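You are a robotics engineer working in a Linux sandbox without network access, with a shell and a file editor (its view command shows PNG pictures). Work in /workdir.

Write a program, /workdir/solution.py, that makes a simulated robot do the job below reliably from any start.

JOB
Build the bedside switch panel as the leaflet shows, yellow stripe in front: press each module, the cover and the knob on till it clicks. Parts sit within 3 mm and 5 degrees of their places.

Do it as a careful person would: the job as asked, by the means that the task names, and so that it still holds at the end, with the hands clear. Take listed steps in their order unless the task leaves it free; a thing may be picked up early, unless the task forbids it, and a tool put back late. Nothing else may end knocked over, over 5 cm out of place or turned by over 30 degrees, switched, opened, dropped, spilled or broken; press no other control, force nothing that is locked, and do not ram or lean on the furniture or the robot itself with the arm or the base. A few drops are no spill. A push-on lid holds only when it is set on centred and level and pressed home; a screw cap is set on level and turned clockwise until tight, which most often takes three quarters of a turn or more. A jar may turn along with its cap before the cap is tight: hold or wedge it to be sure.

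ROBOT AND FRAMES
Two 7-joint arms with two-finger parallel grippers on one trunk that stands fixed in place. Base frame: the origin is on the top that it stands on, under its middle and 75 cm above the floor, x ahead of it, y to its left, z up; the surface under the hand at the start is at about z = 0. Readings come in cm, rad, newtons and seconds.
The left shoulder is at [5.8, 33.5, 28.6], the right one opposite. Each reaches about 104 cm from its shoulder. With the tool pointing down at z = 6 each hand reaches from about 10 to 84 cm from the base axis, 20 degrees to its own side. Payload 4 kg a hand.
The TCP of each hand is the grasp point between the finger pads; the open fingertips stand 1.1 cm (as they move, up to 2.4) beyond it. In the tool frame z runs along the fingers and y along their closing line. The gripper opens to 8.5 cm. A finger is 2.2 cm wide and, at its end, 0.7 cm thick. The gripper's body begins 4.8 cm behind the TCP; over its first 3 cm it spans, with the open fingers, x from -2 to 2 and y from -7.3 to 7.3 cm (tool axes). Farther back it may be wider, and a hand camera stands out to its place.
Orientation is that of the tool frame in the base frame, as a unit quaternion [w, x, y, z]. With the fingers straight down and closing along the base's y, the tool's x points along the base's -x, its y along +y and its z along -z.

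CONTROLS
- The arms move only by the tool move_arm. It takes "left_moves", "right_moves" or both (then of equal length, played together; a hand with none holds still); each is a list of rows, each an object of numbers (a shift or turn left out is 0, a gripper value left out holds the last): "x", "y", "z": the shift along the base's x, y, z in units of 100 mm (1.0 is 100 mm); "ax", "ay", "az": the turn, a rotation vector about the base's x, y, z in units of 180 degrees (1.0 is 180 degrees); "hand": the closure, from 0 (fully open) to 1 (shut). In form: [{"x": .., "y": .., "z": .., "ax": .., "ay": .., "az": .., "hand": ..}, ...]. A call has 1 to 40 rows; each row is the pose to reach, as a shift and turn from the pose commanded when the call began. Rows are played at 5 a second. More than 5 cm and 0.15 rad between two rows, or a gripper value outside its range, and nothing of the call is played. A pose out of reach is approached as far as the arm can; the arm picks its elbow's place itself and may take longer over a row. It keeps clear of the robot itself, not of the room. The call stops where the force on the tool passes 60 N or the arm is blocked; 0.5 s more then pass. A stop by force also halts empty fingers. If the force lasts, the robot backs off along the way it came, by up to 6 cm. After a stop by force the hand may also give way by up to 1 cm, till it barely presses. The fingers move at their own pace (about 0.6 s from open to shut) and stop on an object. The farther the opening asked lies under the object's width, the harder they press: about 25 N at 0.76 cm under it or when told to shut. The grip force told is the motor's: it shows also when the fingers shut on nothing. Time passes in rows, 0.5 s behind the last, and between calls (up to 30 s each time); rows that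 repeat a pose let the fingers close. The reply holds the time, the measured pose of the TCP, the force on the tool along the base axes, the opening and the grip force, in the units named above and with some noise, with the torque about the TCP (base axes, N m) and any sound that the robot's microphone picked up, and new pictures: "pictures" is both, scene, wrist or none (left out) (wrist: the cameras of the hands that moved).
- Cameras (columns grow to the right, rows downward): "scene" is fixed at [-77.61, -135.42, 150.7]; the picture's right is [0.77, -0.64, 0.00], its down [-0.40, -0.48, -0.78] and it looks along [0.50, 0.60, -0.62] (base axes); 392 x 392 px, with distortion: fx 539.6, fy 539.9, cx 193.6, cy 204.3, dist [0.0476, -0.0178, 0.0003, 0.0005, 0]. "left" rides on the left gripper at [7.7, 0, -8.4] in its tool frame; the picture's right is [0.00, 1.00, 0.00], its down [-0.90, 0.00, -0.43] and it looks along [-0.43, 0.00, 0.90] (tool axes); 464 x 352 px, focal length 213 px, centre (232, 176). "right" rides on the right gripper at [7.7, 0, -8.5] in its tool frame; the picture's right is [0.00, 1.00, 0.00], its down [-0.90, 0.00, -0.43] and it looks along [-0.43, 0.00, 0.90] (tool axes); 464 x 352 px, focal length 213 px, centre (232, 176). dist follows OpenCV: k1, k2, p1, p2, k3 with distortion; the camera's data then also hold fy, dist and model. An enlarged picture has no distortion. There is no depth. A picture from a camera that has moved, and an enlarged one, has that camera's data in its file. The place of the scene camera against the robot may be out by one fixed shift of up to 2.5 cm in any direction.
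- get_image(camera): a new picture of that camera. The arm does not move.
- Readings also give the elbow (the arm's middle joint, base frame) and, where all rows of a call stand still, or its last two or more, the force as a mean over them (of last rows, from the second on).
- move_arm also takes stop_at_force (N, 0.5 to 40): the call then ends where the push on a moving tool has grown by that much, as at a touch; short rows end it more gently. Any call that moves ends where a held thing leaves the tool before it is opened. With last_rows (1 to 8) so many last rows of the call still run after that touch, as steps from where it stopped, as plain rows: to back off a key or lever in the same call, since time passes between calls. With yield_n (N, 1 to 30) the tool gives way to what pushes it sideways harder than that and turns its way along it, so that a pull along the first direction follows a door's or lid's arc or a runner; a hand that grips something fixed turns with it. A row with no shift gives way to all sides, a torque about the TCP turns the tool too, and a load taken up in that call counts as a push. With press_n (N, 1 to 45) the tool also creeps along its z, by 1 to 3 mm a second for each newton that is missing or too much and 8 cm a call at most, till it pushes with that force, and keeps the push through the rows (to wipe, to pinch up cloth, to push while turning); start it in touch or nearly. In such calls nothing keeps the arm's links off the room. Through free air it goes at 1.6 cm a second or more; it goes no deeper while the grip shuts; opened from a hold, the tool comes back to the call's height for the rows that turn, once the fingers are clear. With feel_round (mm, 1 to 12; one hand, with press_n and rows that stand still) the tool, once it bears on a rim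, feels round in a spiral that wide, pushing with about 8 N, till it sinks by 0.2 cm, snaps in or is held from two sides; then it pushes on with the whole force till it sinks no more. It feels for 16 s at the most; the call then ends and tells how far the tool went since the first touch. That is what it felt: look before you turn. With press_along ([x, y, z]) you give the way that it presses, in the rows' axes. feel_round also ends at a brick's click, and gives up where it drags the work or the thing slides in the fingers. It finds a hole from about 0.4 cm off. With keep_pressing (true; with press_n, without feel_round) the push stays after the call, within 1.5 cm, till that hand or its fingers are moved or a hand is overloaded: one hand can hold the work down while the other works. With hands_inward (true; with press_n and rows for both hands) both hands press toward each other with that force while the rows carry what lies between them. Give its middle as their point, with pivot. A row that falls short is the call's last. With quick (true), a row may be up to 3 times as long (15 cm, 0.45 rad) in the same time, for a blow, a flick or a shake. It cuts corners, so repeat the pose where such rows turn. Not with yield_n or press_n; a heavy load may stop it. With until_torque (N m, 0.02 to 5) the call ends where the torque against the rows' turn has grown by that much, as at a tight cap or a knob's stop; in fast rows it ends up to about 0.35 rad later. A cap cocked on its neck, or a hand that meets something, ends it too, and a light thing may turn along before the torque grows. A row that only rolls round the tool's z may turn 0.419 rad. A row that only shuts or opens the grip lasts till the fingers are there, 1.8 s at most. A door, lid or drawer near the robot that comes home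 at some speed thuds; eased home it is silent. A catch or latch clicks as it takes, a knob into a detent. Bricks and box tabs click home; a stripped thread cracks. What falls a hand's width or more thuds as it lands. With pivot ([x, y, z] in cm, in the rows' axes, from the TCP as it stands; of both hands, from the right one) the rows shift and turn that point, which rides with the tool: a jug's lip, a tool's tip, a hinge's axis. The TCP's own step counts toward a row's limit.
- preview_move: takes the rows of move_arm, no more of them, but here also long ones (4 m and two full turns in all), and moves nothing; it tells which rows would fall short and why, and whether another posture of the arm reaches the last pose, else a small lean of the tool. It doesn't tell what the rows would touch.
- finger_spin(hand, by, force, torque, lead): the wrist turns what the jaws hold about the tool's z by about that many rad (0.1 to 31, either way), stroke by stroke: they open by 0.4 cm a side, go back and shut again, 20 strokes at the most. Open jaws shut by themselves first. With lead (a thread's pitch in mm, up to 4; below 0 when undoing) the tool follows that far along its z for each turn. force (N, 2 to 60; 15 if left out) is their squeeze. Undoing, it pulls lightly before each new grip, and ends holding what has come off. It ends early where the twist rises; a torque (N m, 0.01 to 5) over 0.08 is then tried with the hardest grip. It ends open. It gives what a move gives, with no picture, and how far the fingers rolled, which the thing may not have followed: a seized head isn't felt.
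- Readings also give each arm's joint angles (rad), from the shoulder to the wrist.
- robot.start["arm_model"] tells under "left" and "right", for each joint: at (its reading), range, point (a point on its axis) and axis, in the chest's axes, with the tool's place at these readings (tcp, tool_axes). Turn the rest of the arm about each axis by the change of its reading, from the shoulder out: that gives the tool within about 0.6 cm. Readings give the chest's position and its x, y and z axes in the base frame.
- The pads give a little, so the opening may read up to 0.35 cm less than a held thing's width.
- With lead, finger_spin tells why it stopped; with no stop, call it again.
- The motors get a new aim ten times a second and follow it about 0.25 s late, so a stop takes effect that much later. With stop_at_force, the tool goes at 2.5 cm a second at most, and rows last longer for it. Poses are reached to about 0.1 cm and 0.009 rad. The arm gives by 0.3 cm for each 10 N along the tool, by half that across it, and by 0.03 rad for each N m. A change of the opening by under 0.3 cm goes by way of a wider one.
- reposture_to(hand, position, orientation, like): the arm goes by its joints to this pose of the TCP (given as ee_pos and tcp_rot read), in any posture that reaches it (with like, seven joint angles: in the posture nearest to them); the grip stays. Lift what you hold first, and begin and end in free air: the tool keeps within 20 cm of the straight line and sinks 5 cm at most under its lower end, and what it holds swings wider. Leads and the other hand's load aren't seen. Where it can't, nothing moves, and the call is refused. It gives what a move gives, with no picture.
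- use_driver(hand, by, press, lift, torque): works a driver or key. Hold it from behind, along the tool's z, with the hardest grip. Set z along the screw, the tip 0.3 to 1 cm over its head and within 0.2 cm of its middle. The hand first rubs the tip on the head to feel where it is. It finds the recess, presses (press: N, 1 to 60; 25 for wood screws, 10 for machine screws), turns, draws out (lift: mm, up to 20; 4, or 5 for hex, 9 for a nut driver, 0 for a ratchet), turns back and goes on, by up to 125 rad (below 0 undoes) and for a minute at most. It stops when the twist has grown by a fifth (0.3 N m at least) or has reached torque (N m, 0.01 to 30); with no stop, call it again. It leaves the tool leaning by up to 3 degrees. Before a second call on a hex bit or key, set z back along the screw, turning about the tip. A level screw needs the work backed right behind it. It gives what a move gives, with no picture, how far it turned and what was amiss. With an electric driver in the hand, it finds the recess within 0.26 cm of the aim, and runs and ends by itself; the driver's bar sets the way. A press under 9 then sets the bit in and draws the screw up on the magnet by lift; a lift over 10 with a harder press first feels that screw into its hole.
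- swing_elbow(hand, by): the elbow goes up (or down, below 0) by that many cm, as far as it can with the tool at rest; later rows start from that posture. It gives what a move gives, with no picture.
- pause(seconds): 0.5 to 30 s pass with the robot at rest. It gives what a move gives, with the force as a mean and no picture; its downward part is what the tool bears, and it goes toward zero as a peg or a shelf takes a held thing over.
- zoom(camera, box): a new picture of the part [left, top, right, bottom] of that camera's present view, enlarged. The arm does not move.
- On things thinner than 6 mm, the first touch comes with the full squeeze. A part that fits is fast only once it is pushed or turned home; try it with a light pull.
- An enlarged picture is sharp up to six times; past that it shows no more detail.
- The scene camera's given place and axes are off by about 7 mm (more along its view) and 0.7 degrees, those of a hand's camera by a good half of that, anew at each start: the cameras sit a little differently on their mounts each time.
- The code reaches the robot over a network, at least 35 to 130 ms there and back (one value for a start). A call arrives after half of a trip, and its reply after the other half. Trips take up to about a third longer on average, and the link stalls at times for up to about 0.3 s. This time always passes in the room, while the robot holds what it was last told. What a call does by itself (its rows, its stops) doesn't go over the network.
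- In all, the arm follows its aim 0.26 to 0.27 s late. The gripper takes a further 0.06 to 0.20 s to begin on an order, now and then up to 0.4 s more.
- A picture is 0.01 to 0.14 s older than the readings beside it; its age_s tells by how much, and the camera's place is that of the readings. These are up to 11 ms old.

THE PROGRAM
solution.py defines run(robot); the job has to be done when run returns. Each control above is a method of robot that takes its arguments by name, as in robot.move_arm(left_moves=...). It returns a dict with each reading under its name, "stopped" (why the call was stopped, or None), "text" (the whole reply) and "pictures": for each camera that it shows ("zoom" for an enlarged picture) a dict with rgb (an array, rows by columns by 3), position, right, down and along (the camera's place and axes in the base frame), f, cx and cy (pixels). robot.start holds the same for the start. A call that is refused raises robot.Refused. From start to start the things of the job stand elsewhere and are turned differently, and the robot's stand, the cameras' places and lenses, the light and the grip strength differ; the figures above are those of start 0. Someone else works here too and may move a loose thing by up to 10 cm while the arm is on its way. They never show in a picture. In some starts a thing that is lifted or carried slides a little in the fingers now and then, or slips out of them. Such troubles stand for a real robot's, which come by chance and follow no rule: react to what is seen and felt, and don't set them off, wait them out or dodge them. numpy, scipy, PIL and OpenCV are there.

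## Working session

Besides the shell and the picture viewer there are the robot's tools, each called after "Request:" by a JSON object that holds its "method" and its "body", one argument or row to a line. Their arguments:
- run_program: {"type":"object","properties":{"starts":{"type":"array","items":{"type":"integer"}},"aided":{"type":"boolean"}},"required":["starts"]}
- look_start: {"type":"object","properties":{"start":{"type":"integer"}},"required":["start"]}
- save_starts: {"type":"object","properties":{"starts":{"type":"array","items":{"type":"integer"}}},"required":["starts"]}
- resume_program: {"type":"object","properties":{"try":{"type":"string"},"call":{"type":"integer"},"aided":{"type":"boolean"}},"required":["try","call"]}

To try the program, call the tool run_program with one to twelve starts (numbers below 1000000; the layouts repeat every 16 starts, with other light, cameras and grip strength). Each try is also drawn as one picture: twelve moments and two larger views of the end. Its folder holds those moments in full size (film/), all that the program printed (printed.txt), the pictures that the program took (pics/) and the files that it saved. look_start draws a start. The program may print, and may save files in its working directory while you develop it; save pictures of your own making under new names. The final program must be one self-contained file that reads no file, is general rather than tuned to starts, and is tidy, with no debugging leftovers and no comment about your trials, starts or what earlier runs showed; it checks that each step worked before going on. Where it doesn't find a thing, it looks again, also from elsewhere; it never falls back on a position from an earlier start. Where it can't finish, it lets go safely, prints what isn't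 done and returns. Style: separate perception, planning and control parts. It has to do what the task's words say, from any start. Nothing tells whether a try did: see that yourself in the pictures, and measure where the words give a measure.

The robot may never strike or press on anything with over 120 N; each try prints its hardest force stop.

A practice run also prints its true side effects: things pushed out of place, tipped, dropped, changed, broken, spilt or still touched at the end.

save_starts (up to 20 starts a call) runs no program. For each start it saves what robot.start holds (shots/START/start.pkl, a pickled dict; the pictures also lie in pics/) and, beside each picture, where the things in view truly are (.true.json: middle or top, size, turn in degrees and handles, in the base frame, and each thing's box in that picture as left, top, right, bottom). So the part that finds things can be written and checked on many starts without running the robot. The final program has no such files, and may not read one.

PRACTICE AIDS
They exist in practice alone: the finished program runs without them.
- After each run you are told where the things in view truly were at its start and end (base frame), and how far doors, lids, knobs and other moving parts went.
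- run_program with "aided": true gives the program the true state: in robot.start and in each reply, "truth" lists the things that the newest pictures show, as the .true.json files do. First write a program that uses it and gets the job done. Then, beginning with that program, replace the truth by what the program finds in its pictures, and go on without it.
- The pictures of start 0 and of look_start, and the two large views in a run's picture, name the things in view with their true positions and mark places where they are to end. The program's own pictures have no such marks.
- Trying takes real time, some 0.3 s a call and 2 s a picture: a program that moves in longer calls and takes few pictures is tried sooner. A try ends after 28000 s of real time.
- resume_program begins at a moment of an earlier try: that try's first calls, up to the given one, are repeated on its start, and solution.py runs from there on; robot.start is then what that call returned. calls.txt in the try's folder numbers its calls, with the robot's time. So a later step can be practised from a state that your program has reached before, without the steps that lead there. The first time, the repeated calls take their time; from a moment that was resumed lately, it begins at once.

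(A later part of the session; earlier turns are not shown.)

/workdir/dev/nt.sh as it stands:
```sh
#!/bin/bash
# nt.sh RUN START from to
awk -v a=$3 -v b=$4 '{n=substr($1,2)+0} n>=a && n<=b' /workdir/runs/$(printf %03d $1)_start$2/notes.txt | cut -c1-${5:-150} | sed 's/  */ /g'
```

```bash
cd /workdir; cat src/40_planning.py src/50_control.py
```

```text
# ======================================================================================
# Planning
# ======================================================================================

SIDES = ("left", "right")
# The robot's middle: a foot, and a pole that leans backward.
MAST = [box((2.0, 0, 5.0), (6.0, 4.0, 6.0), 2.6)] + [box((1.2 - 0.225 * z, 0, z), (2.3, 0, 10), 3.0) for z in range(15, 60, 10)]
# How far the hand may stand out over the work area's border, by height: the things round
# the work area are not measured, and the tall ones stand further back than the low ones.
OVERHANG = ((0, 9.5, 10.5, 21, 22, 28, 29), (2.5, 2.5, 5, 5, 13, 13, 22))
HOVER = 6.3                 # the height from which a hand or its load clears all parts
EASY, FAIR, IMPOSSIBLE = 8.0, 12.0, 20.0    # costs
STEADY, STEEPEST = 25.0, 62.0   # how far (degrees) the hand may lean to set a part in, and at all
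BACK_OFF = shift(z=-7.0)     # from a grasp to where the hand takes a last look


class Arm:
    """One arm's kinematics, with the elbow held at its highest."""

    def __init__(self, start, side):
        model = start["arm_model"][side]
        joints = np.array(model["point"] + [model["tcp"]]) + start["chest position"]
        self.side, self.sign = side, 1 if side == "left" else -1
        self.shoulder = np.r_[joints[0, :2], joints[1, 2]]
        self.upper, self.fore, self.hand = (norm(joints[k + 2] - joints[k]) for k in (1, 3, 5))
        self.limits = np.array(model["range"])[:, 1]
        self.failures = []      # poses of the tool at which something went wrong

    def posture(self, tool):
        """Swing, lift, bend and the wrist's sway, nod and roll (rad) for a pose of the tool."""
        wrist = apply(tool, -self.hand * Z) - self.shoulder
        swing, span = math.atan2(wrist[1], wrist[0]), norm(wrist)
        bend = math.acos(np.clip((span ** 2 - self.upper ** 2 - self.fore ** 2) / (2 * self.upper * self.fore), -1, 1))
        lift = math.acos(wrist[2] / span) - math.atan2(self.fore * math.sin(bend), self.upper + self.fore * math.cos(bend))
        W = (turn(Z, math.degrees(swing)) @ turn(Y, math.degrees(lift + bend)))[:3, :3].T @ tool[:3, :3] * (-1, -1, 1)
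        way = -1 if W[0, 2] < -0.4 * abs(W[1, 2]) else 1
        return np.array([swing, lift, bend, math.atan2(way * W[1, 2], way * W[0, 2]),
                         way * math.acos(np.clip(W[2, 2], -1, 1)), math.atan2(way * W[2, 1], -way * W[2, 0])])

    def joints(self, tool):
        return np.insert(self.posture(tool) * (-self.sign, 1, 1, self.sign, 1, self.sign), 2, 0.0)

    def elbow(self, tool):
        swing, lift = self.posture(tool)[:2]
        return self.shoulder + self.upper * Rotation.from_euler("ZY", (swing, lift)).apply(Z)

    def strain(self, tool, with_roll=True):
        """Zero where all joints are well inside their ranges, one where a joint is at its margin."""
        swing, _, bend, _, nod, roll = self.posture(tool)
        room = [(self.limits[3] - bend - 0.035) / 0.08, (bend - 0.5) / 0.3, (2.0 - abs(swing)) / 0.3,
                (self.limits[5] - abs(nod) - 0.1) / 0.2]
        if with_roll:
            room.append((self.limits[6] - abs(roll) - 0.2) / 0.3)
        return max(0.0, 1 - min(room))

    def sweep(self, A, B, winding, curved):
        """Poses from A to B that keep the wrist, whose sway and roll now add up to winding, off its end stops."""
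        a, b = self.posture(A), self.posture(B)
        a[5] += 2 * math.pi * round((self.sign * winding - a[3] - a[5]) / (2 * math.pi))
        ends = [complex(*(T[:2, 3] - self.shoulder[:2])) for T in (A, B)]

        def at(s):
            swing, lift, bend, sway, nod, spin = a + s * (b - a)
            axes = (Rotation.from_euler("ZY", (swing, lift + bend))
                    * Rotation.from_euler("ZYZ", (sway, nod, spin + math.pi))).as_matrix()
            position = A[:3, 3] + s * (B[:3, 3] - A[:3, 3])
            if curved:
                spot = ends[0] * (ends[1] / ends[0]) ** s
                position[:2] = self.shoulder[:2] + (spot.real, spot.imag)
            return pose(position, axes)

        rough = [at(s) for s in np.linspace(0, 1, 9)]
        count = math.ceil(8 * max(max(distance(*pair) / 3.5, angle(*pair) / 7.0, 0.1) for pair in zip(rough, rough[1:])))
        return [at(s) for s in np.arange(1, count + 1) / count]

    def parking(self):
        return pose(self.shoulder * (1, 1, 0) + (35, self.sign * 7, 44)) @ turn(Z, 180) @ DOWN


class Room:
    """What an arm must keep clear of: the robot, the table, the things and the work area's border."""

    def __init__(self, arm, other, border, things):
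        self.arm, self.border, self.things = arm, border, things
        columns = [box(shoulder * (1, 1, 0.5), (0, 0, shoulder[2]), 6.3) for shoulder in (arm.shoulder, other.shoulder)]
        upper_arm = [box(point, (0, 0, 10), 6.7) for point in np.linspace(other.shoulder, other.elbow(other.parking()), 4)]
        self.robot = np.array(columns + MAST + upper_arm + [box(other.parking()[:3, 3] + 20 * Z, (0, 0, 28), 9.0)])
        self.bounds = [(thing.corners.min(0) - 1, thing.corners.max(0) + 1) for thing in things]

    def clearance(self, tool, balls):
        """The least distance of the balls from the table and the things, as far as it is under a centimetre."""
        centres, radii = apply(tool, balls[:, :3]), balls[:, 3]
        least = min(1.0, (centres[:, 2] - radii).min())
        for thing, (low, high) in zip(self.things, self.bounds):
            near = ((centres + radii[:, None] > low) & (centres - radii[:, None] < high)).all(1)
            if near.any():
                least = min(least, (thing.distance(centres[near]) - radii[near]).min())
        return least

    def crowding(self, tool, balls):
        """How far (cm) the balls reach into the margin round the robot, and out of the work area."""
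        centres, radii = apply(tool, balls[:, :3]), balls[:, 3]
        inward = 1.0 - (box_distance(centres, self.robot) - radii).min()
        outward = (centres[:, :2] @ self.border[:, :2].T + self.border[:, 2]).max(1) + radii
        return max(0.0, inward), max(0.0, (outward - np.interp(centres[:, 2] - radii, *OVERHANG)).max())

    def cost(self, tool, balls, wanted=None, with_roll=True):
        """Near zero for an easy pose with the wanted clearance; over IMPOSSIBLE for one that cannot be taken."""
        strain = self.arm.strain(tool, with_roll)
        inward, outward = self.crowding(tool, balls)
        cost = strain + 2 * inward + 2 * outward + (10 * max(0.0, wanted - self.clearance(tool, balls)) if wanted else 0.0)
        return cost + IMPOSSIBLE * ((strain > 1) + (inward > 1))

    def bad_luck(self, tool):
        """A cost for each time that the arm has failed at about this pose."""
        return 3.0 * sum(distance(tool, old) < 5 and angle(tool, old) < 20 for old in self.arm.failures)


def work_border(things):
    """The half planes (normal, offset) of the outline round the things and the robot's front."""
    points = np.vstack([thing.corners[:, :2] for thing in things])
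    points = np.vstack([points, (0, points[:, 1].min()), (0, points[:, 1].max())])
    hull = cv2.convexHull(points.astype(np.float32))[:, 0].astype(float)
    sides = np.roll(hull, -1, 0) - hull
    normals = np.c_[sides[:, 1], -sides[:, 0]] / norm(sides, axis=1)[:, None]
    return np.c_[normals, -(normals * hull).sum(1)]


def plan_route(room, start, winding, goal, balls):
    """Up, across and down from start to goal, no higher than it has to be; None if there is no way."""
    best, best_cost, best_worst = None, math.inf, math.inf
    lowest = [(apply(T, balls[:, :3])[:, 2] - balls[:, 3]).min() for T in (start, goal)]
    for height, curved in itertools.product((HOVER, 8, 11, 16, 22, 28, 36), (False, True)):
        A, B = (shift(z=max(0.0, height - low)) @ T for T, low in zip((start, goal), lowest))
        cost = 0.03 * height + 0.1 * curved
        if cost < best_cost:
            across = room.arm.sweep(A, B, winding, curved)
            costs = [room.cost(T, balls, 0.6, with_roll=False) for T in across]
            cost += max(costs) + np.mean(costs)
        if cost < best_cost:
            best, best_cost, best_worst = line(start, A) + [A] + across + [B] + line(B, goal), cost, max(costs)
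    return best if best_worst < 0.8 * IMPOSSIBLE + room.cost(start, balls, 0.1) else None


def plan_view(room, point, height, headings):
    """A pose with the TCP at that height from which the camera looks down on the point past the fingers."""
    options = []
    for rank, yaw in enumerate(headings):
        for lean in (0, 15, -15):
            tool = pose(np.r_[point[:2], height]) @ turn(Z, yaw) @ shift(6.0 - 0.2 * height) @ turn(Y, lean) @ DOWN
            cost = room.cost(tool, hand_balls(FULL_GAP), 1.0) + room.bad_luck(tool)
            options.append((cost + 0.15 * rank + abs(lean) / 15, tool))
    return min(options, key=lambda option: option[0])


@dataclass(eq=False)
class Grasp:
    hold: np.ndarray        # the tool's pose in the part's axes
    width: float
    cost: float

    @property
    def opening(self):
        return min(FULL_GAP, self.width + 1.0)


@dataclass(eq=False)
class Transfer:
    """A plan to take a thing up and bring it to a goal."""
    cost: float
    side: str
    thing: Thing
    grasp: Grasp
    goal: Thing


@functools.cache
def grasps_of(kind):
    """The ways to grip a part on two opposite sides, from any side of the closing line; a deep grip is the firmest."""
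    length, width, top = kind.size
    pieces = [(top - kind.thickness / 2, length, width, 0.0)]
    if kind.thickness < top:
        pieces.append((0.9, *(2 * kind.shape.solids[1, 3:5]), 2.0))
    toward_camera = -1.5 if kind is COVER else 0.0      # brings the cover's end into the picture
    yaws = kind.twins if kind is KNOB else (0, 180) if kind is COVER else (0, 90, 180, 270)
    leans = [0, 180] + [side * degrees for degrees in (12, 22, 32, 45, 58, 75, 90, 105, 122, 135, 150) for side in (-1, 1)]
    grasps = []
    for (height, length, width, cost), yaw, lean in itertools.product(pieces, yaws, leans):
        across = kind is not KNOB and yaw % 180 != 0
        span = length if across else width
        # A narrow module is best held a little to its right, as the one on its left is in place by then.
        asides = (0.3, 0.0, -0.3) if length < FINGER_WIDTH and not across else (0.0,)
        for (rank, aside), beyond in itertools.product(enumerate(asides), (1.4, 0.85, 0.45, 0.2, -0.05)):
            hold = shift(aside, 0, height) @ turn(Z, yaw) @ shift(toward_camera) @ turn(Y, lean) @ DOWN
            hold = hold @ shift(z=beyond - fingertip(span))
            if not cost or box_distance(apply(hold, hand_balls(span + 0.2)[:, :3]), kind.shape.solids).min() > 0:
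                grasps.append(Grasp(hold, span, cost + 1.5 * across + 0.5 * rank + 1.5 * (1.4 - beyond)))
    return grasps


def load_balls(kind, hold):
    """A held part as balls in the tool's axes."""
    points = apply(inv(hold), np.vstack([kind.shape.corners, kind.shape.points[::6]]))
    return np.c_[points, np.zeros(len(points))]


def release_height(room, tool, grasp, play):
    """How far above that pose the fingers have to let go, so as to touch nothing; infinite if more than play."""
    balls = np.vstack([hand_balls(grasp.width), hand_balls(grasp.opening)])
    return next((z for z in np.arange(0, play + 0.01, 0.1) if room.clearance(shift(z=z) @ tool, balls) > 0.1), math.inf)


def visit_cost(room, tool, balls):
    """The cost of coming to a pose along the fingers and leaving it the same way."""
    poses = (tool, tool @ shift(z=-3.5), tool @ BACK_OFF)
    if any(room.clearance(T, balls) < 0.08 for T in poses):
        return IMPOSSIBLE
    return sum(0.75 * room.cost(T, balls) + room.bad_luck(T) for T in poses[::2])


def plan_transfer(rooms, thing, goals, limit, play=0.3, steepest=STEEPEST, usable=bool):
    """The cheapest way under the limit to bring a thing to within play above a usable goal; None if there is none."""
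    best, grasps, ups = None, grasps_of(thing.kind), np.array([goal.pose[2, :3] for goal in [thing] + goals])
    leans = np.degrees(np.arccos(np.clip(-np.array([grasp.hold[:3, 2] for grasp in grasps]) @ ups.T, -1, 1)))
    costs = (leans[:, :1] + leans[:, 1:]) / 28 + [[grasp.cost] for grasp in grasps]
    costs[(leans[:, :1] > STEEPEST) | (leans[:, 1:] > steepest)] = math.inf
    least = costs.min(1, initial=math.inf)
    for k, room in itertools.product(np.argsort(least), rooms):
        if least[k] >= limit:
            break
        grasp = grasps[k]
        tool, balls = thing.pose @ grasp.hold, hand_balls(grasp.opening)
        taking = visit_cost(room, tool, balls) + 8 * max(0.0, 0.35 - room.clearance(tool, balls))
        for goal, cost in zip(goals, costs[k] + taking + norm(room.arm.shoulder - thing.centre) / 100):
            cost, tool = cost + norm(goal.pose - thing.pose) / 60, goal.pose @ grasp.hold
            if cost < limit and cost + 1.5 * room.cost(tool @ BACK_OFF, balls) < limit:
                height = release_height(room, tool, grasp, play)
                cost += height + visit_cost(room, shift(z=min(height, play)) @ tool, balls)
                if cost < limit and usable(goal):
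                    best, limit = Transfer(cost, room.arm.side, thing, grasp, goal), cost
    return best


def plan_rests(room, kind, lie=np.eye(4)):
    """A part as it would lie, tilted by lie, on the roomiest places of each board."""
    radius, chosen = norm(kind.size[:2]) / 2, []
    boards = [thing for thing in room.things if thing.kind.name == "board"]
    for board in boards:
        xs, ys = (np.arange(3.0 - size / 2, size / 2 - 2.9, 1.0) for size in board.kind.size[:2])
        spots = apply(board.pose, list(itertools.product(xs, ys, (BOARD_TOP,))))
        space = np.min([thing.distance(spots + 2 * Z) for thing in room.things if thing not in boards], 0)
        merit = np.minimum(space, radius + 4) - 0.08 * abs(spots[:, 1]) - 0.08 * abs(spots[:, 0] - 26)
        limit = len(chosen) + 2
        for k in np.argsort(-merit):
            if len(chosen) < limit and space[k] > radius + 0.3 and all(norm(spots[k] - spot) > 5 for spot in chosen):
                chosen.append(spots[k])
    lie = pose(axes=lie[:3, :3]) @ shift(z=-kind.size[2] / 2)
    lie = shift(z=-apply(lie, kind.shape.corners)[:, 2].min()) @ lie
    return [Thing(kind, pose(spot) @ turn(Z, yaw) @ lie) for spot in chosen for yaw in range(0, 360, 45)]


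def plan_handling(rooms, thing, step, frame):
    """The next transfer of a part: into its home if that is easy, else to a rest from which it gets there.

    That rest is upright; or on a side, to be righted from there; or as it lies, but with more room round it.
    """
    homes = [Thing(step.kind, frame.pose @ step.home @ turn(Z, twin)) for twin in step.kind.twins]
    upright = plan_rests(rooms[0], thing.kind)
    as_it_lies = plan_rests(rooms[0], thing.kind, thing.pose) if tilt(thing.pose) > 20 else []
    sideways = [rest for axis in (X, Y) for degrees in (-85, 85) if tilt(thing.pose) > 110
                for rest in plan_rests(rooms[0], thing.kind, turn(axis, degrees))]

    @functools.cache
    def mounting(thing, limit=EASY):
        return plan_transfer(rooms, thing, homes, limit, step.entry - 0.7, STEADY)

    @functools.cache
    def righting(thing, limit=FAIR):
        return plan_transfer(rooms, thing, upright, limit, usable=mounting)

    @functools.cache
    def toppling(thing, limit=FAIR):
        plan = plan_transfer(rooms, thing, sideways, limit)
        return plan and (plan_transfer(rooms, thing, sideways, plan.cost + 2, usable=righting) or plan)

    def freeing(thing, limit):
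        return plan_transfer(rooms, thing, as_it_lies, limit, usable=lambda rest: righting(rest) or toppling(rest))

    return (mounting(thing) or righting(thing, EASY) or mounting(thing, FAIR) or righting(thing)
            or toppling(thing) or freeing(thing, FAIR) or mounting(thing, IMPOSSIBLE)
            or righting(thing, IMPOSSIBLE) or toppling(thing, IMPOSSIBLE) or freeing(thing, IMPOSSIBLE))


def plan_putting_back(room, origin, hold, opening):
    """The rest at which a held part is best left: where it came from, upright on a board, or else as it hangs."""
    def cost(rest):
        tool = shift(z=0.3) @ rest.pose @ hold
        return visit_cost(room, tool, hand_balls(opening)) + (180 - tilt(tool)) / 14 + 4 * (tilt(rest.pose) > 20)

    rests = plan_rests(room, origin.kind) + plan_rests(room, origin.kind, DOWN @ inv(hold))
    return min([origin] + rests, key=lambda rest: cost(rest) - 2 * (rest is origin))


def plan_turning_spot(room, frame):
    """The place nearest to the frame at which it can be turned all round, or else the roomiest."""
    spots = np.array(list(itertools.product(np.arange(19, 32, 0.5), np.arange(-25, 25, 0.5), (0.4,))))
    space = [box_distance(spots + 4 * Z, room.robot) + 1, 3.5 - (spots[:, :2] @ room.border[:, :2].T + room.border[:, 2]).max(1)]
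    space += [thing.distance(spots) for thing in room.things]
    merit = np.minimum(np.min(space, 0), 15.0) - 0.03 * norm(spots - frame.pose[:3, 3], axis=1)
    return spots[merit.argmax()] * (1, 1, 0)


def plan_frame_grasp(room, frame, spot):
    """The pinch on two ribs with which the frame goes to the spot and turns to the front: cost, hold, stations."""
    stations = [frame.pose, pose(spot, frame.pose[:3, :3]), pose(spot) @ turn(Z, FRONT)]
    holds = [shift(z=2.3) @ turn(Z, yaw) @ DOWN @ shift(z=-fingertip(RIB_SPAN)) for yaw in (90, 270)]
    options = [(sum(room.cost(T @ hold, hand_balls(RIB_SPAN + 1)) for T in stations)
                + 0.1 * abs(np.diff([room.arm.posture(T @ hold)[5] for T in stations])).sum(), hold, stations)
               for hold in holds]
    return min(options, key=lambda option: option[0])


def plan_press(room, step, frame, now):
    """A pose with the fingertips flat on the middle of a part at its home: cost, pose."""
    spot = frame.pose @ step.home @ shift(0.15, 0, step.kind.size[2])
    tools = [spot @ turn(Z, yaw) @ DOWN @ shift(z=-fingertip(step.gap))
             for yaw in range(0, 360, 180 if step.kind is COVER else 90)]
    return min(((room.cost(shift(z=1) @ tool, hand_balls(step.gap)) + room.bad_luck(shift(z=step.entry + 1) @ tool)
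                 + angle(now, tool) / 400 + distance(now, tool) / 20, tool) for tool in tools), key=lambda option: option[0])


# ======================================================================================
# Control
# ======================================================================================

class Hand:
    """Moves one arm and its fingers, keeps its readings and takes pictures with its camera."""

    def __init__(self, robot, side):
        self.robot, self.side = robot, side
        self.clicks = 0
        self.read(robot.start)
        self.lens = robot.start["pictures"][side]
        self.mount = inv(self.tool) @ camera_pose(self.lens)
        self.correction = np.eye(4)

    def read(self, reply):
        w, x, y, z = reply[f"{self.side}_tcp_rot"]
        self.tool = pose(reply[f"{self.side}_ee_pos"], Rotation.from_quat((x, y, z, w)).as_matrix())
        self.gap = reply[f"{self.side}_finger_gap"]
        self.force = np.array(reply[f"{self.side}_wrist_force"])
        self.joints = np.array(reply[f"{self.side}_joint angles"])
        self.elbow = np.array(reply[f"{self.side}_elbow"])
        self.clicks += any(sound in str(reply.get("heard")) for sound in ("snap", "click"))
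        return not reply["stopped"]

    @property
    def winding(self):
        return self.joints[4] + self.joints[6]

    def play(self, rows, **options):
        return self.read(self.robot.move_arm(**{f"{self.side}_moves": rows}, **options))

    def follow(self, path, gap=None, **options):
        """Goes through the poses and comes to rest; False if it was stopped or fell short."""
        origin, path = self.tool, path + path[-1:] * 2
        for first in range(0, len(path), 24):
            rows = []
            for T in path[first:first + 24]:
                motion = np.r_[(T[:3, 3] - origin[:3, 3]) / 10, rotation_between(origin, T) / math.pi]
                rows.append(dict(zip(("x", "y", "z", "ax", "ay", "az"), motion.tolist())))
                if gap is not None:
                    rows[-1]["hand"] = 1 - gap / FULL_GAP
            if not self.play(rows, **options):
                return False
            origin = T
        return distance(self.tool, origin) < 0.8 and angle(self.tool, origin) < 4

    def go(self, goal, step=3.0, **options):
        return self.follow(line(self.tool, goal, step), **options)

    def rise(self, by, step=1.5, **options):
        return self.go(shift(z=by) @ self.tool, step, **options)

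    def settle(self, goal):
        """Goes to a near pose in free air and takes out what is left of the error."""
        for _ in range(4):
            self.go(goal, 1.0)
            if norm((self.tool - goal)[:2, 3]) < 0.06 and angle(self.tool, goal) < 0.3:
                break

    def feel_in(self, force):
        """Presses down and feels round for the hole."""
        self.play([{}] * 3, press_n=force, press_along=[0, 0, -1], feel_round=3)

    def set_gap(self, gap):
        self.play([{"hand": 1 - gap / FULL_GAP}])

    def lift_elbow(self):
        self.read(self.robot.swing_elbow(hand=self.side, by=40))

    def take_posture(self, joints):
        """Brings the arm to about these joint angles with the tool where it is, if it can."""
        x, y, z, w = Rotation.from_matrix(self.tool[:3, :3]).as_quat().tolist()
        with contextlib.suppress(self.robot.Refused):
            self.read(self.robot.reposture_to(hand=self.side, position=self.tool[:3, 3].tolist(),
                                              orientation=[w, x, y, z], like=joints.tolist()))

    def look(self, points=None, margin=1.0):
        """A picture enlarged round the points, or the whole picture."""
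        height, width = self.lens["rgb"].shape[:2]
        size, corner = np.array([width, height], float), np.zeros(2)
        if points is not None:
            seen = apply(inv(self.tool @ self.mount @ self.correction), points)
            depth = np.maximum(seen[:, 2:], 3.0)
            pixels = np.clip((self.lens["cx"], self.lens["cy"]) + self.lens["f"] * seen[:, :2] / depth, 0, size)
            span = np.ptp(pixels, axis=0) + 2 * margin * self.lens["f"] / depth.mean()
            window = size * np.clip((span / size).max(), 1 / 6, 1)
            corner = np.clip((pixels.min(0) + pixels.max(0) - window) / 2, 0, size - window)
            size = window
        reply = self.robot.zoom(camera=self.side, box=np.r_[corner, corner + size].tolist())
        return View(reply["pictures"]["zoom"], self.tool, self.gap, self.correction)
```

```bash
cd /workdir; cat src/60_job.py; cat dev/tail_rec.py
```

```text
# ======================================================================================
# The job
# ======================================================================================

VIEW_HEIGHT = 28.0
TILE = np.array([(-8.5, -11.5, 0), (8.5, 11.5, 0)])     # what one enlarged picture covers
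PATIENCE = 14           # attempts at one step


class Setback(Exception):
    """Something went wrong; it can be tried again after a new look."""


@dataclass(eq=False)
class Load:
    side: str
    origin: Thing               # the part as it lay
    grasp: Grasp
    hold: np.ndarray            # the tool's pose in the part's axes, as last seen
    home: np.ndarray = None     # where it is to go, in the frame's axes
    attempts: int = 0           # how many more times it may be tried there

    @property
    def kind(self):
        return self.origin.kind


class Job:
    def __init__(self, robot):
        self.robot = robot
        self.hands = {side: Hand(robot, side) for side in SIDES}
        self.arms = {side: Arm(robot.start, side) for side in SIDES}
        self.border = np.array([(1.0, 0, -60), (0, 1.0, -60), (0, -1.0, -60)])
        self.frame, self.boards, self.loose, self.done = None, [], [], []
        self.refuted = []       # things that were not there on a closer look
        self.load = None
        self.lost_at = None     # near where the part in work was last known, if it is not known now

    @property
    def clicks(self):
        return sum(hand.clicks for hand in self.hands.values())

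    # ---- moving about ----------------------------------------------------------------

    def room(self, side, *without):
        things = self.boards + self.loose + ([self.frame] if self.frame else [])
        other = self.arms[SIDES[side == "left"]]
        return Room(self.arms[side], other, self.border, [thing for thing in things if thing not in without])

    def move(self, side, goal, gap=None):
        hand, arm = self.hands[side], self.arms[side]
        balls = hand_balls(max(hand.gap, gap or 0))
        if self.load and self.load.side == side:
            balls, gap = np.vstack([balls, load_balls(self.load.kind, self.load.hold)]), None
        path = plan_route(self.room(side), hand.tool, hand.winding, goal, balls)
        arrived = path and hand.follow(path, gap)
        self.check_load()
        self.mind_posture(side)
        if not arrived:
            arm.failures.append(goal)
            raise Setback(f"the {side} arm was stopped on its way" if path else f"the {side} arm has no clear way")

    def mind_posture(self, side):
        """Keeps the arm in the posture that the plans count on: the elbow high and the shoulder untwisted."""
        hand, arm = self.hands[side], self.arms[side]
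        astray = norm(hand.elbow - arm.elbow(hand.tool))
        if hand.tool[2, 3] > VIEW_HEIGHT - 1 and not self.load:
            if astray > 3 or abs(hand.joints[2]) > 1.0:
                hand.take_posture(arm.joints(hand.tool))
        elif astray > 12:
            hand.lift_elbow()

    def park(self, side):
        if distance(self.hands[side].tool, self.arms[side].parking()) > 2:
            self.move(side, self.arms[side].parking(), FULL_GAP)

    def travel(self, side, goal, gap=None):
        self.park(SIDES[side == "left"])
        self.move(side, goal, gap)

    def check_load(self):
        if self.load and self.hands[self.load.side].gap < self.load.grasp.width - 0.6:
            load, self.load = self.load, None
            self.lost_at = (self.lost_at + 2 * self.hands[load.side].tool[:3, 3]) / 3
            raise Setback(f"the {load.kind.name} slipped out of the fingers")

    def persist(self, action, *arguments, attempts=PATIENCE):
        """Repeats an action until it ends without a setback; False if it never does."""
        for _ in range(attempts):
            try:
                action(*arguments)
                return True
            except (Setback, self.robot.Refused) as setback:
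                print(f"Setback: {setback}.")
                for hand in self.hands.values():
                    if hand.tool[2, 3] < 7.5 and not self.load:
                        hand.go(hand.tool @ BACK_OFF, 1.5)
        return False

    # ---- looking ---------------------------------------------------------------------

    def look_down(self, point, height=VIEW_HEIGHT, headings=(180, 135, 225, 90, 270), sides=SIDES):
        """Brings the camera of the handier arm over the point and gives that hand."""
        options = {side: plan_view(self.room(side), point, height, headings) for side in sides}
        side = min(options, key=lambda side: options[side][0] + norm(self.hands[side].tool[:2, 3] - point[:2]) / 20)
        self.travel(side, options[side][1], FULL_GAP)
        return self.hands[side]

    def survey(self):
        """Finds the boards, the frame and the parts, and takes the cameras' mounting errors out."""
        for hand in self.hands.values():
            if hand.tool[2, 3] < 33:
                hand.rise(34 - hand.tool[2, 3], 3.0)
        for side in SIDES:
            self.park(side)
        views, frames = [], []
        for x, y in ((26, -12), (26, 12), (18, 0), (33, 0), (22, -25), (22, 25)):
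            views.append(self.look_down(np.array([x, y]), 31.0, sides=[SIDES[y < 0]]).look())
            frames = clearest(frames + find_upright(views[-1], FRAME))
            if frames and len(views) > 1:
                break
        else:
            raise Setback("the frame is not in sight")
        self.boards, self.frame = find_boards(views), frames[0]
        self.border = work_border(self.boards + [self.frame])
        for side in SIDES:
            self.calibrate(side)
        for board in sorted(self.boards, key=lambda board: board.centre[1]):
            self.scan(board.centre)

    def calibrate(self, side):
        views = [self.look_down(self.frame.centre, height, (yaw, yaw + 25, yaw - 25), [side]).look(self.frame.corners)
                 for yaw, height in ((180, VIEW_HEIGHT), (90, 13.0), (180, 13.0), (270, 13.0))]
        correction, T = calibrate(views, self.frame.pose)
        if min(likeness([view], FRAME.shape, T) for view in views) < SURE:
            raise Setback("the frame did not stay where it was")
        self.hands[side].correction, self.frame.pose = correction, T

    def renew_frame(self, views, others=()):
        frame = track_frame(views, self.frame, others)
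        if frame.score < SURE:
            self.frame.score = 0.0
            raise Setback("the frame is no longer where it was")
        self.frame = frame

    def find_frame(self):
        """Looks for the frame from above its last place, and then from round about."""
        for offset in ((0, 0), (4, 12), (4, -12), (-6, 0), (10, 0)):
            spot = np.clip(self.frame.centre[:2] + offset, (16, -30), (34, 30))
            frame = track_frame([self.look_down(spot).look()], self.frame)
            if frame.score > LIKELY:
                self.frame = frame
                self.border = work_border(self.boards + [frame])
                return
        raise Setback("the frame is not in sight")

    def credit(self, thing):
        """How clearly a thing was seen, less what a closer look has refuted in that place."""
        return thing.score - 0.1 * sum(old.kind is thing.kind and norm(old.centre - thing.centre) < 1.5 for old in self.refuted)

    def in_stock(self, kind):
        """The loose parts of a kind that were seen most clearly, no more than are still needed."""
        things = sorted((thing for thing in self.loose if thing.kind is kind), key=self.credit, reverse=True)
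        return things[:sum(step.kind is kind for step in LEAFLET[len(self.done):])]

    def scan(self, point):
        """Renews what is known of the upright loose parts round a point."""
        view = self.look_down(point).look(np.r_[point[:2], 3.0] + TILE, 1.5)
        kinds = dict.fromkeys(step.kind for step in LEAFLET[len(self.done):])
        seen = [thing for kind in kinds for thing in find_upright(view, kind, self.boards, [self.frame])
                if self.credit(thing) > SURE and not thing.overlaps(self.frame) and (kind is COVER or view.shows(thing))]
        unseen = [thing for thing in self.loose if not view.shows(thing)]
        self.loose = clearest(seen + unseen)
        return view

    def search(self, kind):
        """Looks for a part: upright near where it was last known, then in any way it may lie, there and everywhere."""
        needed, fallen = sum(step.kind is kind for step in LEAFLET[len(self.done):]), []
        boards = [board.centre for board in self.boards]
        places = [np.array([x, y, 0.0]) for x in (18, 31) for y in range(-45, 46, 15)]
        if self.lost_at is not None:
            boards, places = (sorted(points, key=lambda point: norm(point - self.lost_at)) for points in (boards, places))
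            boards, places = [self.lost_at] + boards[:1], [self.lost_at] + places
        for place in boards:
            self.scan(place)
            if len(self.in_stock(kind)) == needed:
                return
        for count, place in enumerate(places):
            views = [self.scan(place)]
            if len(self.in_stock(kind)) == needed:
                return
            views += [self.look_down(place + offset).look(np.r_[place[:2], 3.0] + TILE, 1.5)
                      for offset in ((5, 11, 0), (5, -11, 0))]
            fallen = sorted(fallen + find_fallen(views, kind, self.loose + [self.frame]), key=self.credit, reverse=True)
            if fallen and self.credit(fallen[0]) > max(0.72 - 0.04 * count, LIKELY):
                self.loose.append(fallen[0])
                if fallen[0].score > 0.75:
                    self.border = work_border(self.boards + [self.frame, fallen[0]])
                return
        if not self.in_stock(kind):
            raise Setback(f"the {kind.name} is nowhere to be seen")

    def remeasure(self, hand, thing, slack):
        """Renews a loose part's pose from close by and tells how far it is from where it was thought to be."""
        view, others = hand.look(thing.corners), self.loose + [self.frame]
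        poses = [fit([view], thing.kind.shape, thing.pose, slack, reach, others) for reach in (0.6, 0.3)]
        seen = clearest([Thing(thing.kind, T, likeness([view], thing.kind.shape, T, others)) for T in poses])[0]
        if seen.score < SURE:
            self.refuted.append(thing)
            raise Setback(f"the {thing.kind.name} is no longer where it was")
        moved, thing.pose = abs(seen.corners - thing.corners).max(), seen.pose
        return moved

    def look_at_place(self, step):
        """The part of a step if it stands in its place, at home or higher, seen from two sides."""
        place = Thing(step.kind, self.frame.pose @ step.home)
        views = []
        for headings in ((90, 115, 135), (270, 245, 225)):
            hand = self.look_down(place.centre, 15.0, headings)
            views += [hand.look(), hand.look(place.corners, 2.0)]
        self.renew_frame(views, [place])
        seen = measure_placed(views, step, self.frame)
        return seen if seen.score > SURE and right_colour(views, step.kind, seen.pose, [self.frame]) else None

    def at_home(self, step, thing):
        home = self.frame.pose @ step.home
        return thing is not None and distance(thing.pose, home) < 0.4 and angle(thing.pose, home) < 5

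    # ---- the frame -------------------------------------------------------------------

    def face_frame(self):
        """Turns the frame's stripe to the robot, and draws the frame out to where the hands can work on it."""
        if self.frame.score < LIKELY:
            self.find_frame()
        if abs(wrap(heading(self.frame.pose) - FRONT)) < 8 and self.frame.pose[0, 3] > 18:
            return
        spot = plan_turning_spot(self.room("left", self.frame), self.frame)
        options = {side: plan_frame_grasp(self.room(side, self.frame), self.frame, spot) for side in SIDES}
        side = min(options, key=lambda side: options[side][0])
        hand, (_, hold, (start, *stations)) = self.hands[side], options[side]

        def look():
            self.renew_frame([hand.look()])
            if distance(self.frame.pose, start) > 1.0:
                raise Setback("the frame has moved")

        self.travel(side, start @ hold @ BACK_OFF, RIB_SPAN + 1.1)
        look()
        hand.go(shift(z=2) @ self.frame.pose @ hold)
        if not hand.go(self.frame.pose @ hold, 0.3, stop_at_force=6):
            raise Setback("the fingers met something at the frame")
        look()
        hand.set_gap(0)
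        if abs(hand.gap - RIB_SPAN) < 0.4:
            over, turned = (shift(z=1.0) @ T @ hold for T in stations)
            (hand.rise(1.0, 0.3) and hand.go(over, 1.0) and hand.follow(self.arms[side].sweep(over, turned, hand.winding, False))
             and hand.rise(-1.0, 0.3))
            held = hand.tool @ inv(hold)
            self.frame.pose = shift(*held[:2, 3]) @ turn(Z, heading(held))
        hand.set_gap(RIB_SPAN + 1.1)
        hand.rise(8)
        self.renew_frame([hand.look()])
        if abs(wrap(heading(self.frame.pose) - FRONT)) > 8 or self.frame.pose[0, 3] < 18:
            raise Setback("the frame did not come along")

    # ---- taking a part up and putting it down ----------------------------------------

    def next_transfer(self, step):
        """The cheapest plan for a part of the step's kind; one that lies on the frame comes first."""
        things = self.in_stock(step.kind)
        plans = [plan_handling([self.room(side, thing) for side in SIDES], thing, step, self.frame)
                 for thing in [thing for thing in things if thing.overlaps(self.frame)] or things]
        return min(filter(None, plans), key=lambda plan: plan.cost + 5 * (not plan.goal.overlaps(self.frame)), default=None)

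    def fetch(self, step):
        """Takes up a part of the step's kind so that it can be set in; one that lies badly is set upright first."""
        for _ in range(6):
            if not self.in_stock(step.kind) or self.lost_at is not None:
                self.search(step.kind)
            plan = self.next_transfer(step)
            if not plan:
                things = self.in_stock(step.kind)
                self.refuted += things
                self.loose = [thing for thing in self.loose if thing not in things]
                self.lost_at = things[0].centre
                break
            self.pick(plan.side, plan.thing, plan.grasp)
            if plan.goal.overlaps(self.frame):
                self.load.home, self.load.attempts = inv(self.frame.pose) @ plan.goal.pose, 3
                return
            self.set_down(plan.goal.pose)
        raise Setback(f"no way was found to grip the {step.kind.name}")

    def pick(self, side, thing, grasp):
        hand, upright = self.hands[side], tilt(thing.pose) < 2
        self.travel(side, thing.pose @ grasp.hold @ BACK_OFF, grasp.opening)
        self.loose.remove(thing)
        self.lost_at = thing.centre
        self.remeasure(hand, thing, ANY_HEIGHT if upright else ANY_WAY)
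        hand.go(thing.pose @ grasp.hold @ shift(z=-2.5))
        if not hand.go(thing.pose @ grasp.hold, 0.3, stop_at_force=5):
            self.arms[side].failures.append(hand.tool)
            raise Setback(f"the fingers met something at the {thing.kind.name}")
        if self.remeasure(hand, thing, ANY_HEIGHT if upright else ANY_WAY) > 0.45:
            raise Setback(f"the {thing.kind.name} has moved")
        hand.set_gap(0)
        if abs(hand.gap - grasp.width) > 0.4:
            hand.set_gap(grasp.opening)
            self.arms[side].failures.append(hand.tool)
            raise Setback(f"the {thing.kind.name} was not gripped")
        self.load = Load(side, thing, grasp, grasp.hold)

    def look_at_load(self, target):
        """Renews how the part sits in the fingers, if it is seen; gives it and the views, which also show the target."""
        hand, kind = self.hands[self.load.side], self.load.kind
        held = Thing(kind, hand.tool @ inv(self.load.hold))
        views = [hand.look(), hand.look(np.vstack([held.corners, Thing(kind, target).corners]))]
        held = measure_held(views, held)
        if held.score > LIKELY:
            self.load.hold = inv(held.pose) @ hand.tool
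        return held, views

    def let_go(self):
        load, self.load = self.load, None
        hand = self.hands[load.side]
        self.lost_at = Thing(load.kind, hand.tool @ inv(load.hold)).centre
        hand.set_gap(load.grasp.opening)
        hand.go(hand.tool @ BACK_OFF, 1.5)

    def set_down(self, rest, check=True):
        hand, tool = self.hands[self.load.side], rest @ self.load.hold
        self.travel(self.load.side, shift(z=3.0) @ tool)
        self.look_at_load(rest)
        if check and angle(rest @ self.load.hold, tool) > 18:
            raise Setback(f"the {self.load.kind.name} has turned in the fingers")
        hand.go(shift(z=2.0) @ tool, 1.0)
        hand.go(shift(z=-1.0) @ tool, 0.15, stop_at_force=3)
        self.let_go()

    def put_back(self):
        load = self.load
        self.set_down(plan_putting_back(self.room(load.side), load.origin, load.hold, load.grasp.opening).pose, check=False)

    # ---- one step of the leaflet -----------------------------------------------------

    def align(self, step):
        """Brings the held part over its home; gives the tool's pose with the part at home."""
        load, up = self.load, shift(z=HOVER - step.home[2, 3])
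        hand = self.hands[load.side]
        for _ in range(5):
            self.travel(load.side, up @ self.frame.pose @ load.home @ load.hold)
            held, views = self.look_at_load(self.frame.pose @ load.home)
            if held.score < LIKELY:
                raise Setback(f"the {step.kind.name} is not seen in the fingers")
            self.renew_frame(views, [held])
            tool = self.frame.pose @ load.home @ load.hold
            if distance(up @ tool, hand.tool) < 0.5 and angle(tool, hand.tool) < 3:
                return tool
        raise Setback(f"the {step.kind.name} could not be lined up")

    def insert(self, step):
        """Sets the held part into its place, pushes it as far as the fingers can go and lets go."""
        self.load.attempts -= 1
        hand, tool, clicks = self.hands[self.load.side], self.align(step), self.clicks
        release = min(release_height(self.room(self.load.side), tool, self.load.grasp, step.entry), step.entry - 0.5)

        def stuck():
            self.check_load()
            return self.clicks == clicks and hand.tool[2, 3] - tool[2, 3] > step.entry - 0.4

        hand.settle(shift(z=step.entry + 0.4) @ tool)
        self.check_load()
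        hand.go(shift(z=max(release, step.entry - 0.9)) @ tool, 0.12, stop_at_force=9)
        if stuck() and self.load.attempts < 2:
            hand.feel_in(10)
        if stuck():
            raise Setback(f"the {step.kind.name} does not go in")
        if self.clicks == clicks:
            hand.rise(tool[2, 3] + (release or -0.6) - hand.tool[2, 3], 0.12, stop_at_force=17)
        self.let_go()
        return hand

    def press(self, step):
        """Presses the part on with the fingertips; tells whether its top was then felt at the height of its home."""
        options = {side: plan_press(self.room(side), step, self.frame, self.hands[side].tool) for side in SIDES}
        side = min(options, key=lambda side: options[side][0])
        hand, tool, clicks = self.hands[side], options[side][1], self.clicks
        self.travel(side, shift(z=step.entry + 1.0) @ tool, step.gap)
        for force in (24, 36):
            hand.go(shift(z=-1.2) @ tool, 0.2, stop_at_force=force)
            height = hand.tool[2, 3] - tool[2, 3]
            if self.clicks > clicks or height > 1.2:
                break
        hand.rise(5)
        return -0.3 < height < 0.4

    def mount(self, step, clicks):
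        """Does what is left to do of a step; clicks is how many had been heard before it."""
        if self.load and (not self.load.attempts or self.frame.score < LIKELY):
            self.put_back()
        if self.frame.score < LIKELY:
            self.find_frame()
        placed = None
        if not self.load and self.lost_at is not None and self.frame.distance([self.lost_at])[0] < 6:
            placed = self.look_at_place(step)
        if not placed:
            if not self.load:
                self.fetch(step)
            hand = self.insert(step)
            views = [hand.look(), hand.look(Thing(step.kind, self.frame.pose @ step.home).corners, 2.0)]
            placed = measure_placed(views, step, self.frame)
            self.renew_frame(views, [placed])
            placed = measure_placed(views, step, self.frame)
            if placed.score < SURE:
                raise Setback(f"the {step.kind.name} is not seen in its place")
        if self.clicks == clicks or not self.at_home(step, placed):
            felt_home = self.press(step)
            if self.clicks == clicks or not (felt_home or self.at_home(step, self.look_at_place(step))):
                raise Setback(f"the {step.kind.name} has not clicked home")

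    def withdraw(self):
        """Puts down what is still held and takes both hands away."""
        if self.load and not self.persist(self.put_back, attempts=2) and self.load:
            self.hands[self.load.side].rise(-self.hands[self.load.side].tool[2, 3], 0.3, stop_at_force=3)
            self.let_go()
        for side in sorted(SIDES, key=lambda side: self.hands[side].tool[2, 3]):
            self.persist(self.park, side, attempts=3)

    def run(self):
        if self.persist(self.survey, attempts=4):
            if not self.persist(self.face_frame, attempts=6):
                print("Not done: turning the frame's stripe to the front.")
            for step in LEAFLET:
                self.lost_at = None
                if not self.persist(self.mount, step, self.clicks):
                    break
                self.done.append(step)
                self.frame.kind = panel(self.done)
        self.withdraw()
        left = [step.kind.name for step in LEAFLET[len(self.done):]]
        print(f"Not done: {', '.join(left)}." if left else "The panel is built.")


def run(robot):
    Job(robot).run()
import pickle, traceback, time
class Recorder:
    def __init__(self, robot):
        self._r, self.start, self.Refused, self.log, self.notes = robot, robot.start, robot.Refused, [('start', {}, robot.start)], []
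    def note(self, *a):
        self.notes.append(f'[{len(self.log) - 1}] ' + ' '.join(str(x) for x in a))
    def __getattr__(self, name):
        def call(**kw):
            r = getattr(self._r, name)(**kw)
            self.log.append((name, kw, r))
            if r.get('stopped') or r.get('heard') or ('out of reach' in r.get('text', '') and name != 'swing_elbow'):
                s = 'left' if ('left_moves' in kw or kw.get('hand') == 'left') else 'right'
                self.note('    ', r.get(s + "_ee_pos"), f'F={r.get(s + "_wrist_force")} gap={r.get(s + "_finger_gap")}', r.get('heard') or '', (r.get('stopped') or '')[30:75], 'REACH' * ('out of reach' in r['text']))
            return r
        return call
def _d(x):
    if isinstance(x, (str, bool)): return x
    if isinstance(x, Step): return x.kind.name[:5]
    if isinstance(x, Thing): return f'{x.kind.name[:5]}@{np.round(x.pose[:3, 3], 2)},{heading(x.pose):.0f},{tilt(x.pose):.0f},s{x.score:.2f}'
    if isinstance(x, Grasp): return f'g(w={x.width:.2f},c={x.cost:.1f},lean={180 - tilt(x.hold):.0f})'
    if isinstance(x, Kind): return x.name[:5]
    if isinstance(x, (tuple, list)): return ' '.join(str(_d(y)) for y in x)
    return ''
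def _trace(name):
    f = getattr(Job, name)
    def g(self, *a, **k):
        if name in ('pick', 'press', 'search', 'set_down', 'find_frame', 'put_back'): self.robot.note(name, _d(a))
        try:
            r = f(self, *a, **k)
        except Setback as e:
            if not getattr(e, 'told', 0): self.robot.note('SETBACK', e); e.told = 1
            raise
        if name in ('look_at_place', 'look_at_load', 'press'): self.robot.note(' ', name, '->', _d(r))
        if name in ('search', 'survey'): self.robot.note(' ', name, '->', _d(self.loose))
        if name == 'renew_frame': self.robot.note('   frame', _d(self.frame))
        if name == 'remeasure': self.robot.note('   re', _d(a[1]), round(r, 2))
        return r
    setattr(Job, name, g)
for _n in ('pick', 'press', 'search', 'set_down', 'find_frame', 'put_back', 'look_at_place', 'look_at_load', 'renew_frame', 'remeasure', 'survey', 'mount', 'face_frame'):
    _trace(_n)
_mp = measure_placed
def measure_placed(views, step, frame):
    r = _mp(views, step, frame); _REC.note('   placed', _d(Thing(r.kind, inv(frame.pose @ step.home) @ r.pose, r.score))); return r
_run = run
def run(robot):
    global _REC
    _REC = rec = Recorder(robot); t0 = time.process_time()
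    try:
        _run(rec)
    except Exception:
        rec.note(traceback.format_exc()); print(traceback.format_exc()[-400:])
    print('calls', len(rec.log), 'pictures', sum(n == 'zoom' for n, _, _ in rec.log), 'cpu', round(time.process_time() - t0))
    open('notes.txt', 'w').write('\n'.join(rec.notes) + '\n')
    for _, _, r in rec.log[1:]:
        for p in r.get('pictures', {}).values():
            p['png'] = cv2.imencode('.png', p.pop('rgb'))[1]
    pickle.dump(rec.log, open('log.pkl', 'wb'))
```

```bash
cd /workdir; for s in 7 8 11 12 13 14 15; do echo "== $s: snaps $(grep -c snap runs/017_start$s/notes.txt) reach $(grep -c REACH runs/017_start$s/notes.txt) reposture $(grep -c reposture runs/017_start$s/calls.txt) $(tail -1 runs/017_start$s/printed.txt)"; grep -n SETBACK runs/017_start$s/notes.txt | cut -c1-120; done; grep -h "heard\|thud\|crack" runs/017_start*/notes.txt | grep -v snap | cut -c1-160 | head
```

```text
== 7: snaps 8 reach 0 reposture 2 calls 216 pictures 62 cpu 41
85:[203] SETBACK the knob does not go in
== 8: snaps 8 reach 0 reposture 4 calls 235 pictures 67 cpu 41
== 11: snaps 8 reach 0 reposture 1 calls 261 pictures 77 cpu 54
4:[39] SETBACK the fingers met something at the frame
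36:[104] SETBACK the light module slipped out of the fingers
72:[175] SETBACK the charger module does not go in
== 12: snaps 8 reach 0 reposture 3 calls 246 pictures 71 cpu 42
6:[52] SETBACK the fan module is no longer where it was
37:[111] SETBACK the light module does not go in
== 13: snaps 8 reach 0 reposture 4 calls 211 pictures 62 cpu 35
== 14: snaps 8 reach 0 reposture 3 calls 236 pictures 68 cpu 56
90:[211] SETBACK the knob has moved
== 15: snaps 8 reach 0 reposture 6 calls 238 pictures 66 cpu 41
31:[109] SETBACK the light module slipped out of the fingers
```

```bash
cd /workdir/dev; ./nt.sh 17 11 30 135 170; echo; ./nt.sh 17 15 95 135 170
```

```text
[34] survey -> fan m@[21.91 31.93 0.8 ],-89,0,s0.96 cover@[ 30.92 -17.02 1.58],-90,0,s0.94 charg@[30.89 35.52 0.8 ],-90,0,s0.93 knob@[ 21.89 -21.97 0.8 ],-71,0,s0
[37] frame frame@[18.83 8.88 0. ],175,0,s0.93
[39] [18.54, 8.97, 4.82] F=[0.7, -0.2, 0.9] gap=5.91 the force on the tool changed by as much as 
[39] SETBACK the fingers met something at the frame
[42] frame frame@[18.78 8.87 0. ],175,0,s0.92
[45] frame frame@[18.8 8.86 0. ],175,0,s0.89
[53] frame frame@[20.17 10.14 0. ],-90,0,s0.95
[53] pick right fan m@[21.91 31.93 0.8 ],-89,0,s0.96 g(w=4.48,c=0.0,lean=0)
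[55] re fan m@[21.91 32. 0.9 ],-90,0,s0.96 0.12
[58] re fan m@[21.92 32. 0.88],-90,0,s0.96 0.03
[62] look_at_load -> fan m@[20.19 17.33 6.17],-91,0,s0.94 
[62] frame frame@[20.11 10.12 0. ],-90,0,s0.85
[71] placed fan m@[-0.04 -0.03 0.25],0,0,s0.99
[71] frame frame@[20.11 10.13 0. ],-90,0,s0.94
[71] placed fan m@[-0.03 -0.03 0.26],0,0,s0.99
[71] press fan m
[73] [20.23, 16.82, 7.03] F=[0.4, -1.0, 1.5] gap=1.98 snap : the force on the tool changed by as much as 
[74] press -> 
[74] pick right light@[30.96 29.02 0.8 ],-89,0,s0.90 g(w=4.48,c=0.0,lean=0)
[76] re light@[30.92 29. 0.89],-90,0,s0.90 0.09
[79] re light@[30.91 29.01 0.88],-91,0,s0.90 0.03
[83] look_at_load -> light@[20.2 13.95 6.22],-91,1,s0.82 
[83] frame frame@[20.11 10.12 0. ],-91,0,s0.95
[86] look_at_load -> light@[20.01 13.43 6.36],-90,2,s0.87 
[86] frame frame@[20.12 10.09 0. ],-90,0,s0.96
[94] placed light@[-0.07 -0.04 0.96],-0,1,s0.96
[94] frame frame@[20.12 10.1 0. ],-91,0,s0.94
[94] placed light@[-0.06 -0.04 0.96],-0,1,s0.96
[94] press light
[96] [20.24, 13.27, 7.17] F=[-0.6, -1.2, 1.7] gap=0.0 snap : the force on the tool changed by as much as 
[97] press -> 
[97] pick right light@[21.8 41.93 0.8 ],-89,0,s0.79 g(w=4.48,c=0.8,lean=12)
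[99] re light@[21.94 41.97 0.93],-90,0,s0.79 0.16
[102] re light@[21.91 42.01 0.87],-91,0,s0.79 0.06
[104] [20.17, 13.3, 10.61] F=[0.5, -0.6, -0.3] gap=0.01 : the held thing left the tool; the commanded 
[104] SETBACK the light module slipped out of the fingers
[112] frame frame@[20.15 10.17 0. ],-90,0,s0.87
[112] placed light@[ 0.02 -0.05 0.83],-0,0,s0.29
[112] look_at_place -> 
[112] search light
[114] search -> cover@[ 30.92 -17.02 1.58],-90,0,s0.94 charg@[30.89 35.52 0.8 ],-90,0,s0.93 knob@[ 21.89 -21.97 0.8 ],-71,0,s0.93 three@[ 21.94 -11.97 0.8 ],-90,
[114] pick right light@[21.22 28.54 0.8 ],-90,0,s0.78 g(w=4.48,c=0.0,lean=0)
[116] re light@[21.19 28.56 0.91],-90,0,s0.78 0.11
[119] re light@[21.18 28.58 0.88],-90,0,s0.78 0.04
[123] look_at_load -> light@[20.04 11.54 6.21],-91,1,s0.84 
[123] frame frame@[20.12 10.13 0. ],-90,0,s0.92
[133] placed light@[-0.02 0.07 1.01],1,1,s0.93
[133] frame frame@[20.15 10.13 0. ],-90,0,s0.93
[133] placed light@[-0.02 0.06 1. ],1,1,s0.93
[133] press light
[135] [20.24, 11.17, 7.17] F=[-0.9, -1.9, 2.3] gap=0.01 snap : the force on the tool changed by as much as 

[97] placed light@[0.06 0.01 1.01],-0,1,s0.87
[97] frame frame@[21.6 -4.23 0. ],-90,0,s0.98
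[97] placed light@[0.06 0.02 1.01],-0,0,s0.87
[97] press light
[99] [21.54, -0.98, 7.18] F=[0.2, 1.5, 1.5] gap=0.01 snap the force on the tool changed by as much as 
[100] press -> 
[100] pick right light@[21.95 27.01 0.8 ],-90,0,s0.77 g(w=4.48,c=0.8,lean=12)
[104] re light@[22.09 27.05 0.92],-90,0,s0.77 0.14
[107] re light@[22.08 27.05 0.89],-90,0,s0.77 0.04
[109] [21.83, 7.16, 10.3] F=[-0.3, 0.9, -0.5] gap=0.0 : the held thing left the tool; the commanded 
[109] SETBACK the light module slipped out of the fingers
[109] search light
[112] search -> cover@[ 31.03 -31.96 1.59],-90,0,s0.94 light@[22.03 22.33 0.8 ],-89,0,s0.93 knob@[ 22.04 -36.97 0.8 ],-115,0,s0.91 three@[ 22.01 -26.98 0.8 ],-90
[112] pick right light@[22.03 22.33 0.8 ],-89,0,s0.93 g(w=4.48,c=0.0,lean=0)
[114] re light@[22.07 22.36 0.9 ],-89,0,s0.93 0.1
[117] re light@[22.06 22.35 0.87],-89,0,s0.93 0.03
[121] look_at_load -> light@[21.66 -2.91 6.24],-90,0,s0.86 
[121] frame frame@[21.64 -4.32 0. ],-90,0,s0.94
[129] placed light@[-0.05 -0.02 0.96],0,0,s0.97
[129] frame frame@[21.63 -4.31 0. ],-90,0,s0.95
[129] placed light@[-0.04 -0.01 0.96],0,0,s0.97
[129] press light
[131] [21.64, -3.3, 7.17] F=[0.3, -0.1, 3.5] gap=0.0 snap : the force on the tool changed by as much as 
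[132] press -> 
[132] pick left priva@[30.95 27.07 0.8 ],-90,0,s0.77 g(w=4.48,c=0.0,lean=0)
[135] re priva@[31.01 27.08 0.88],-90,0,s0.77 0.09
```

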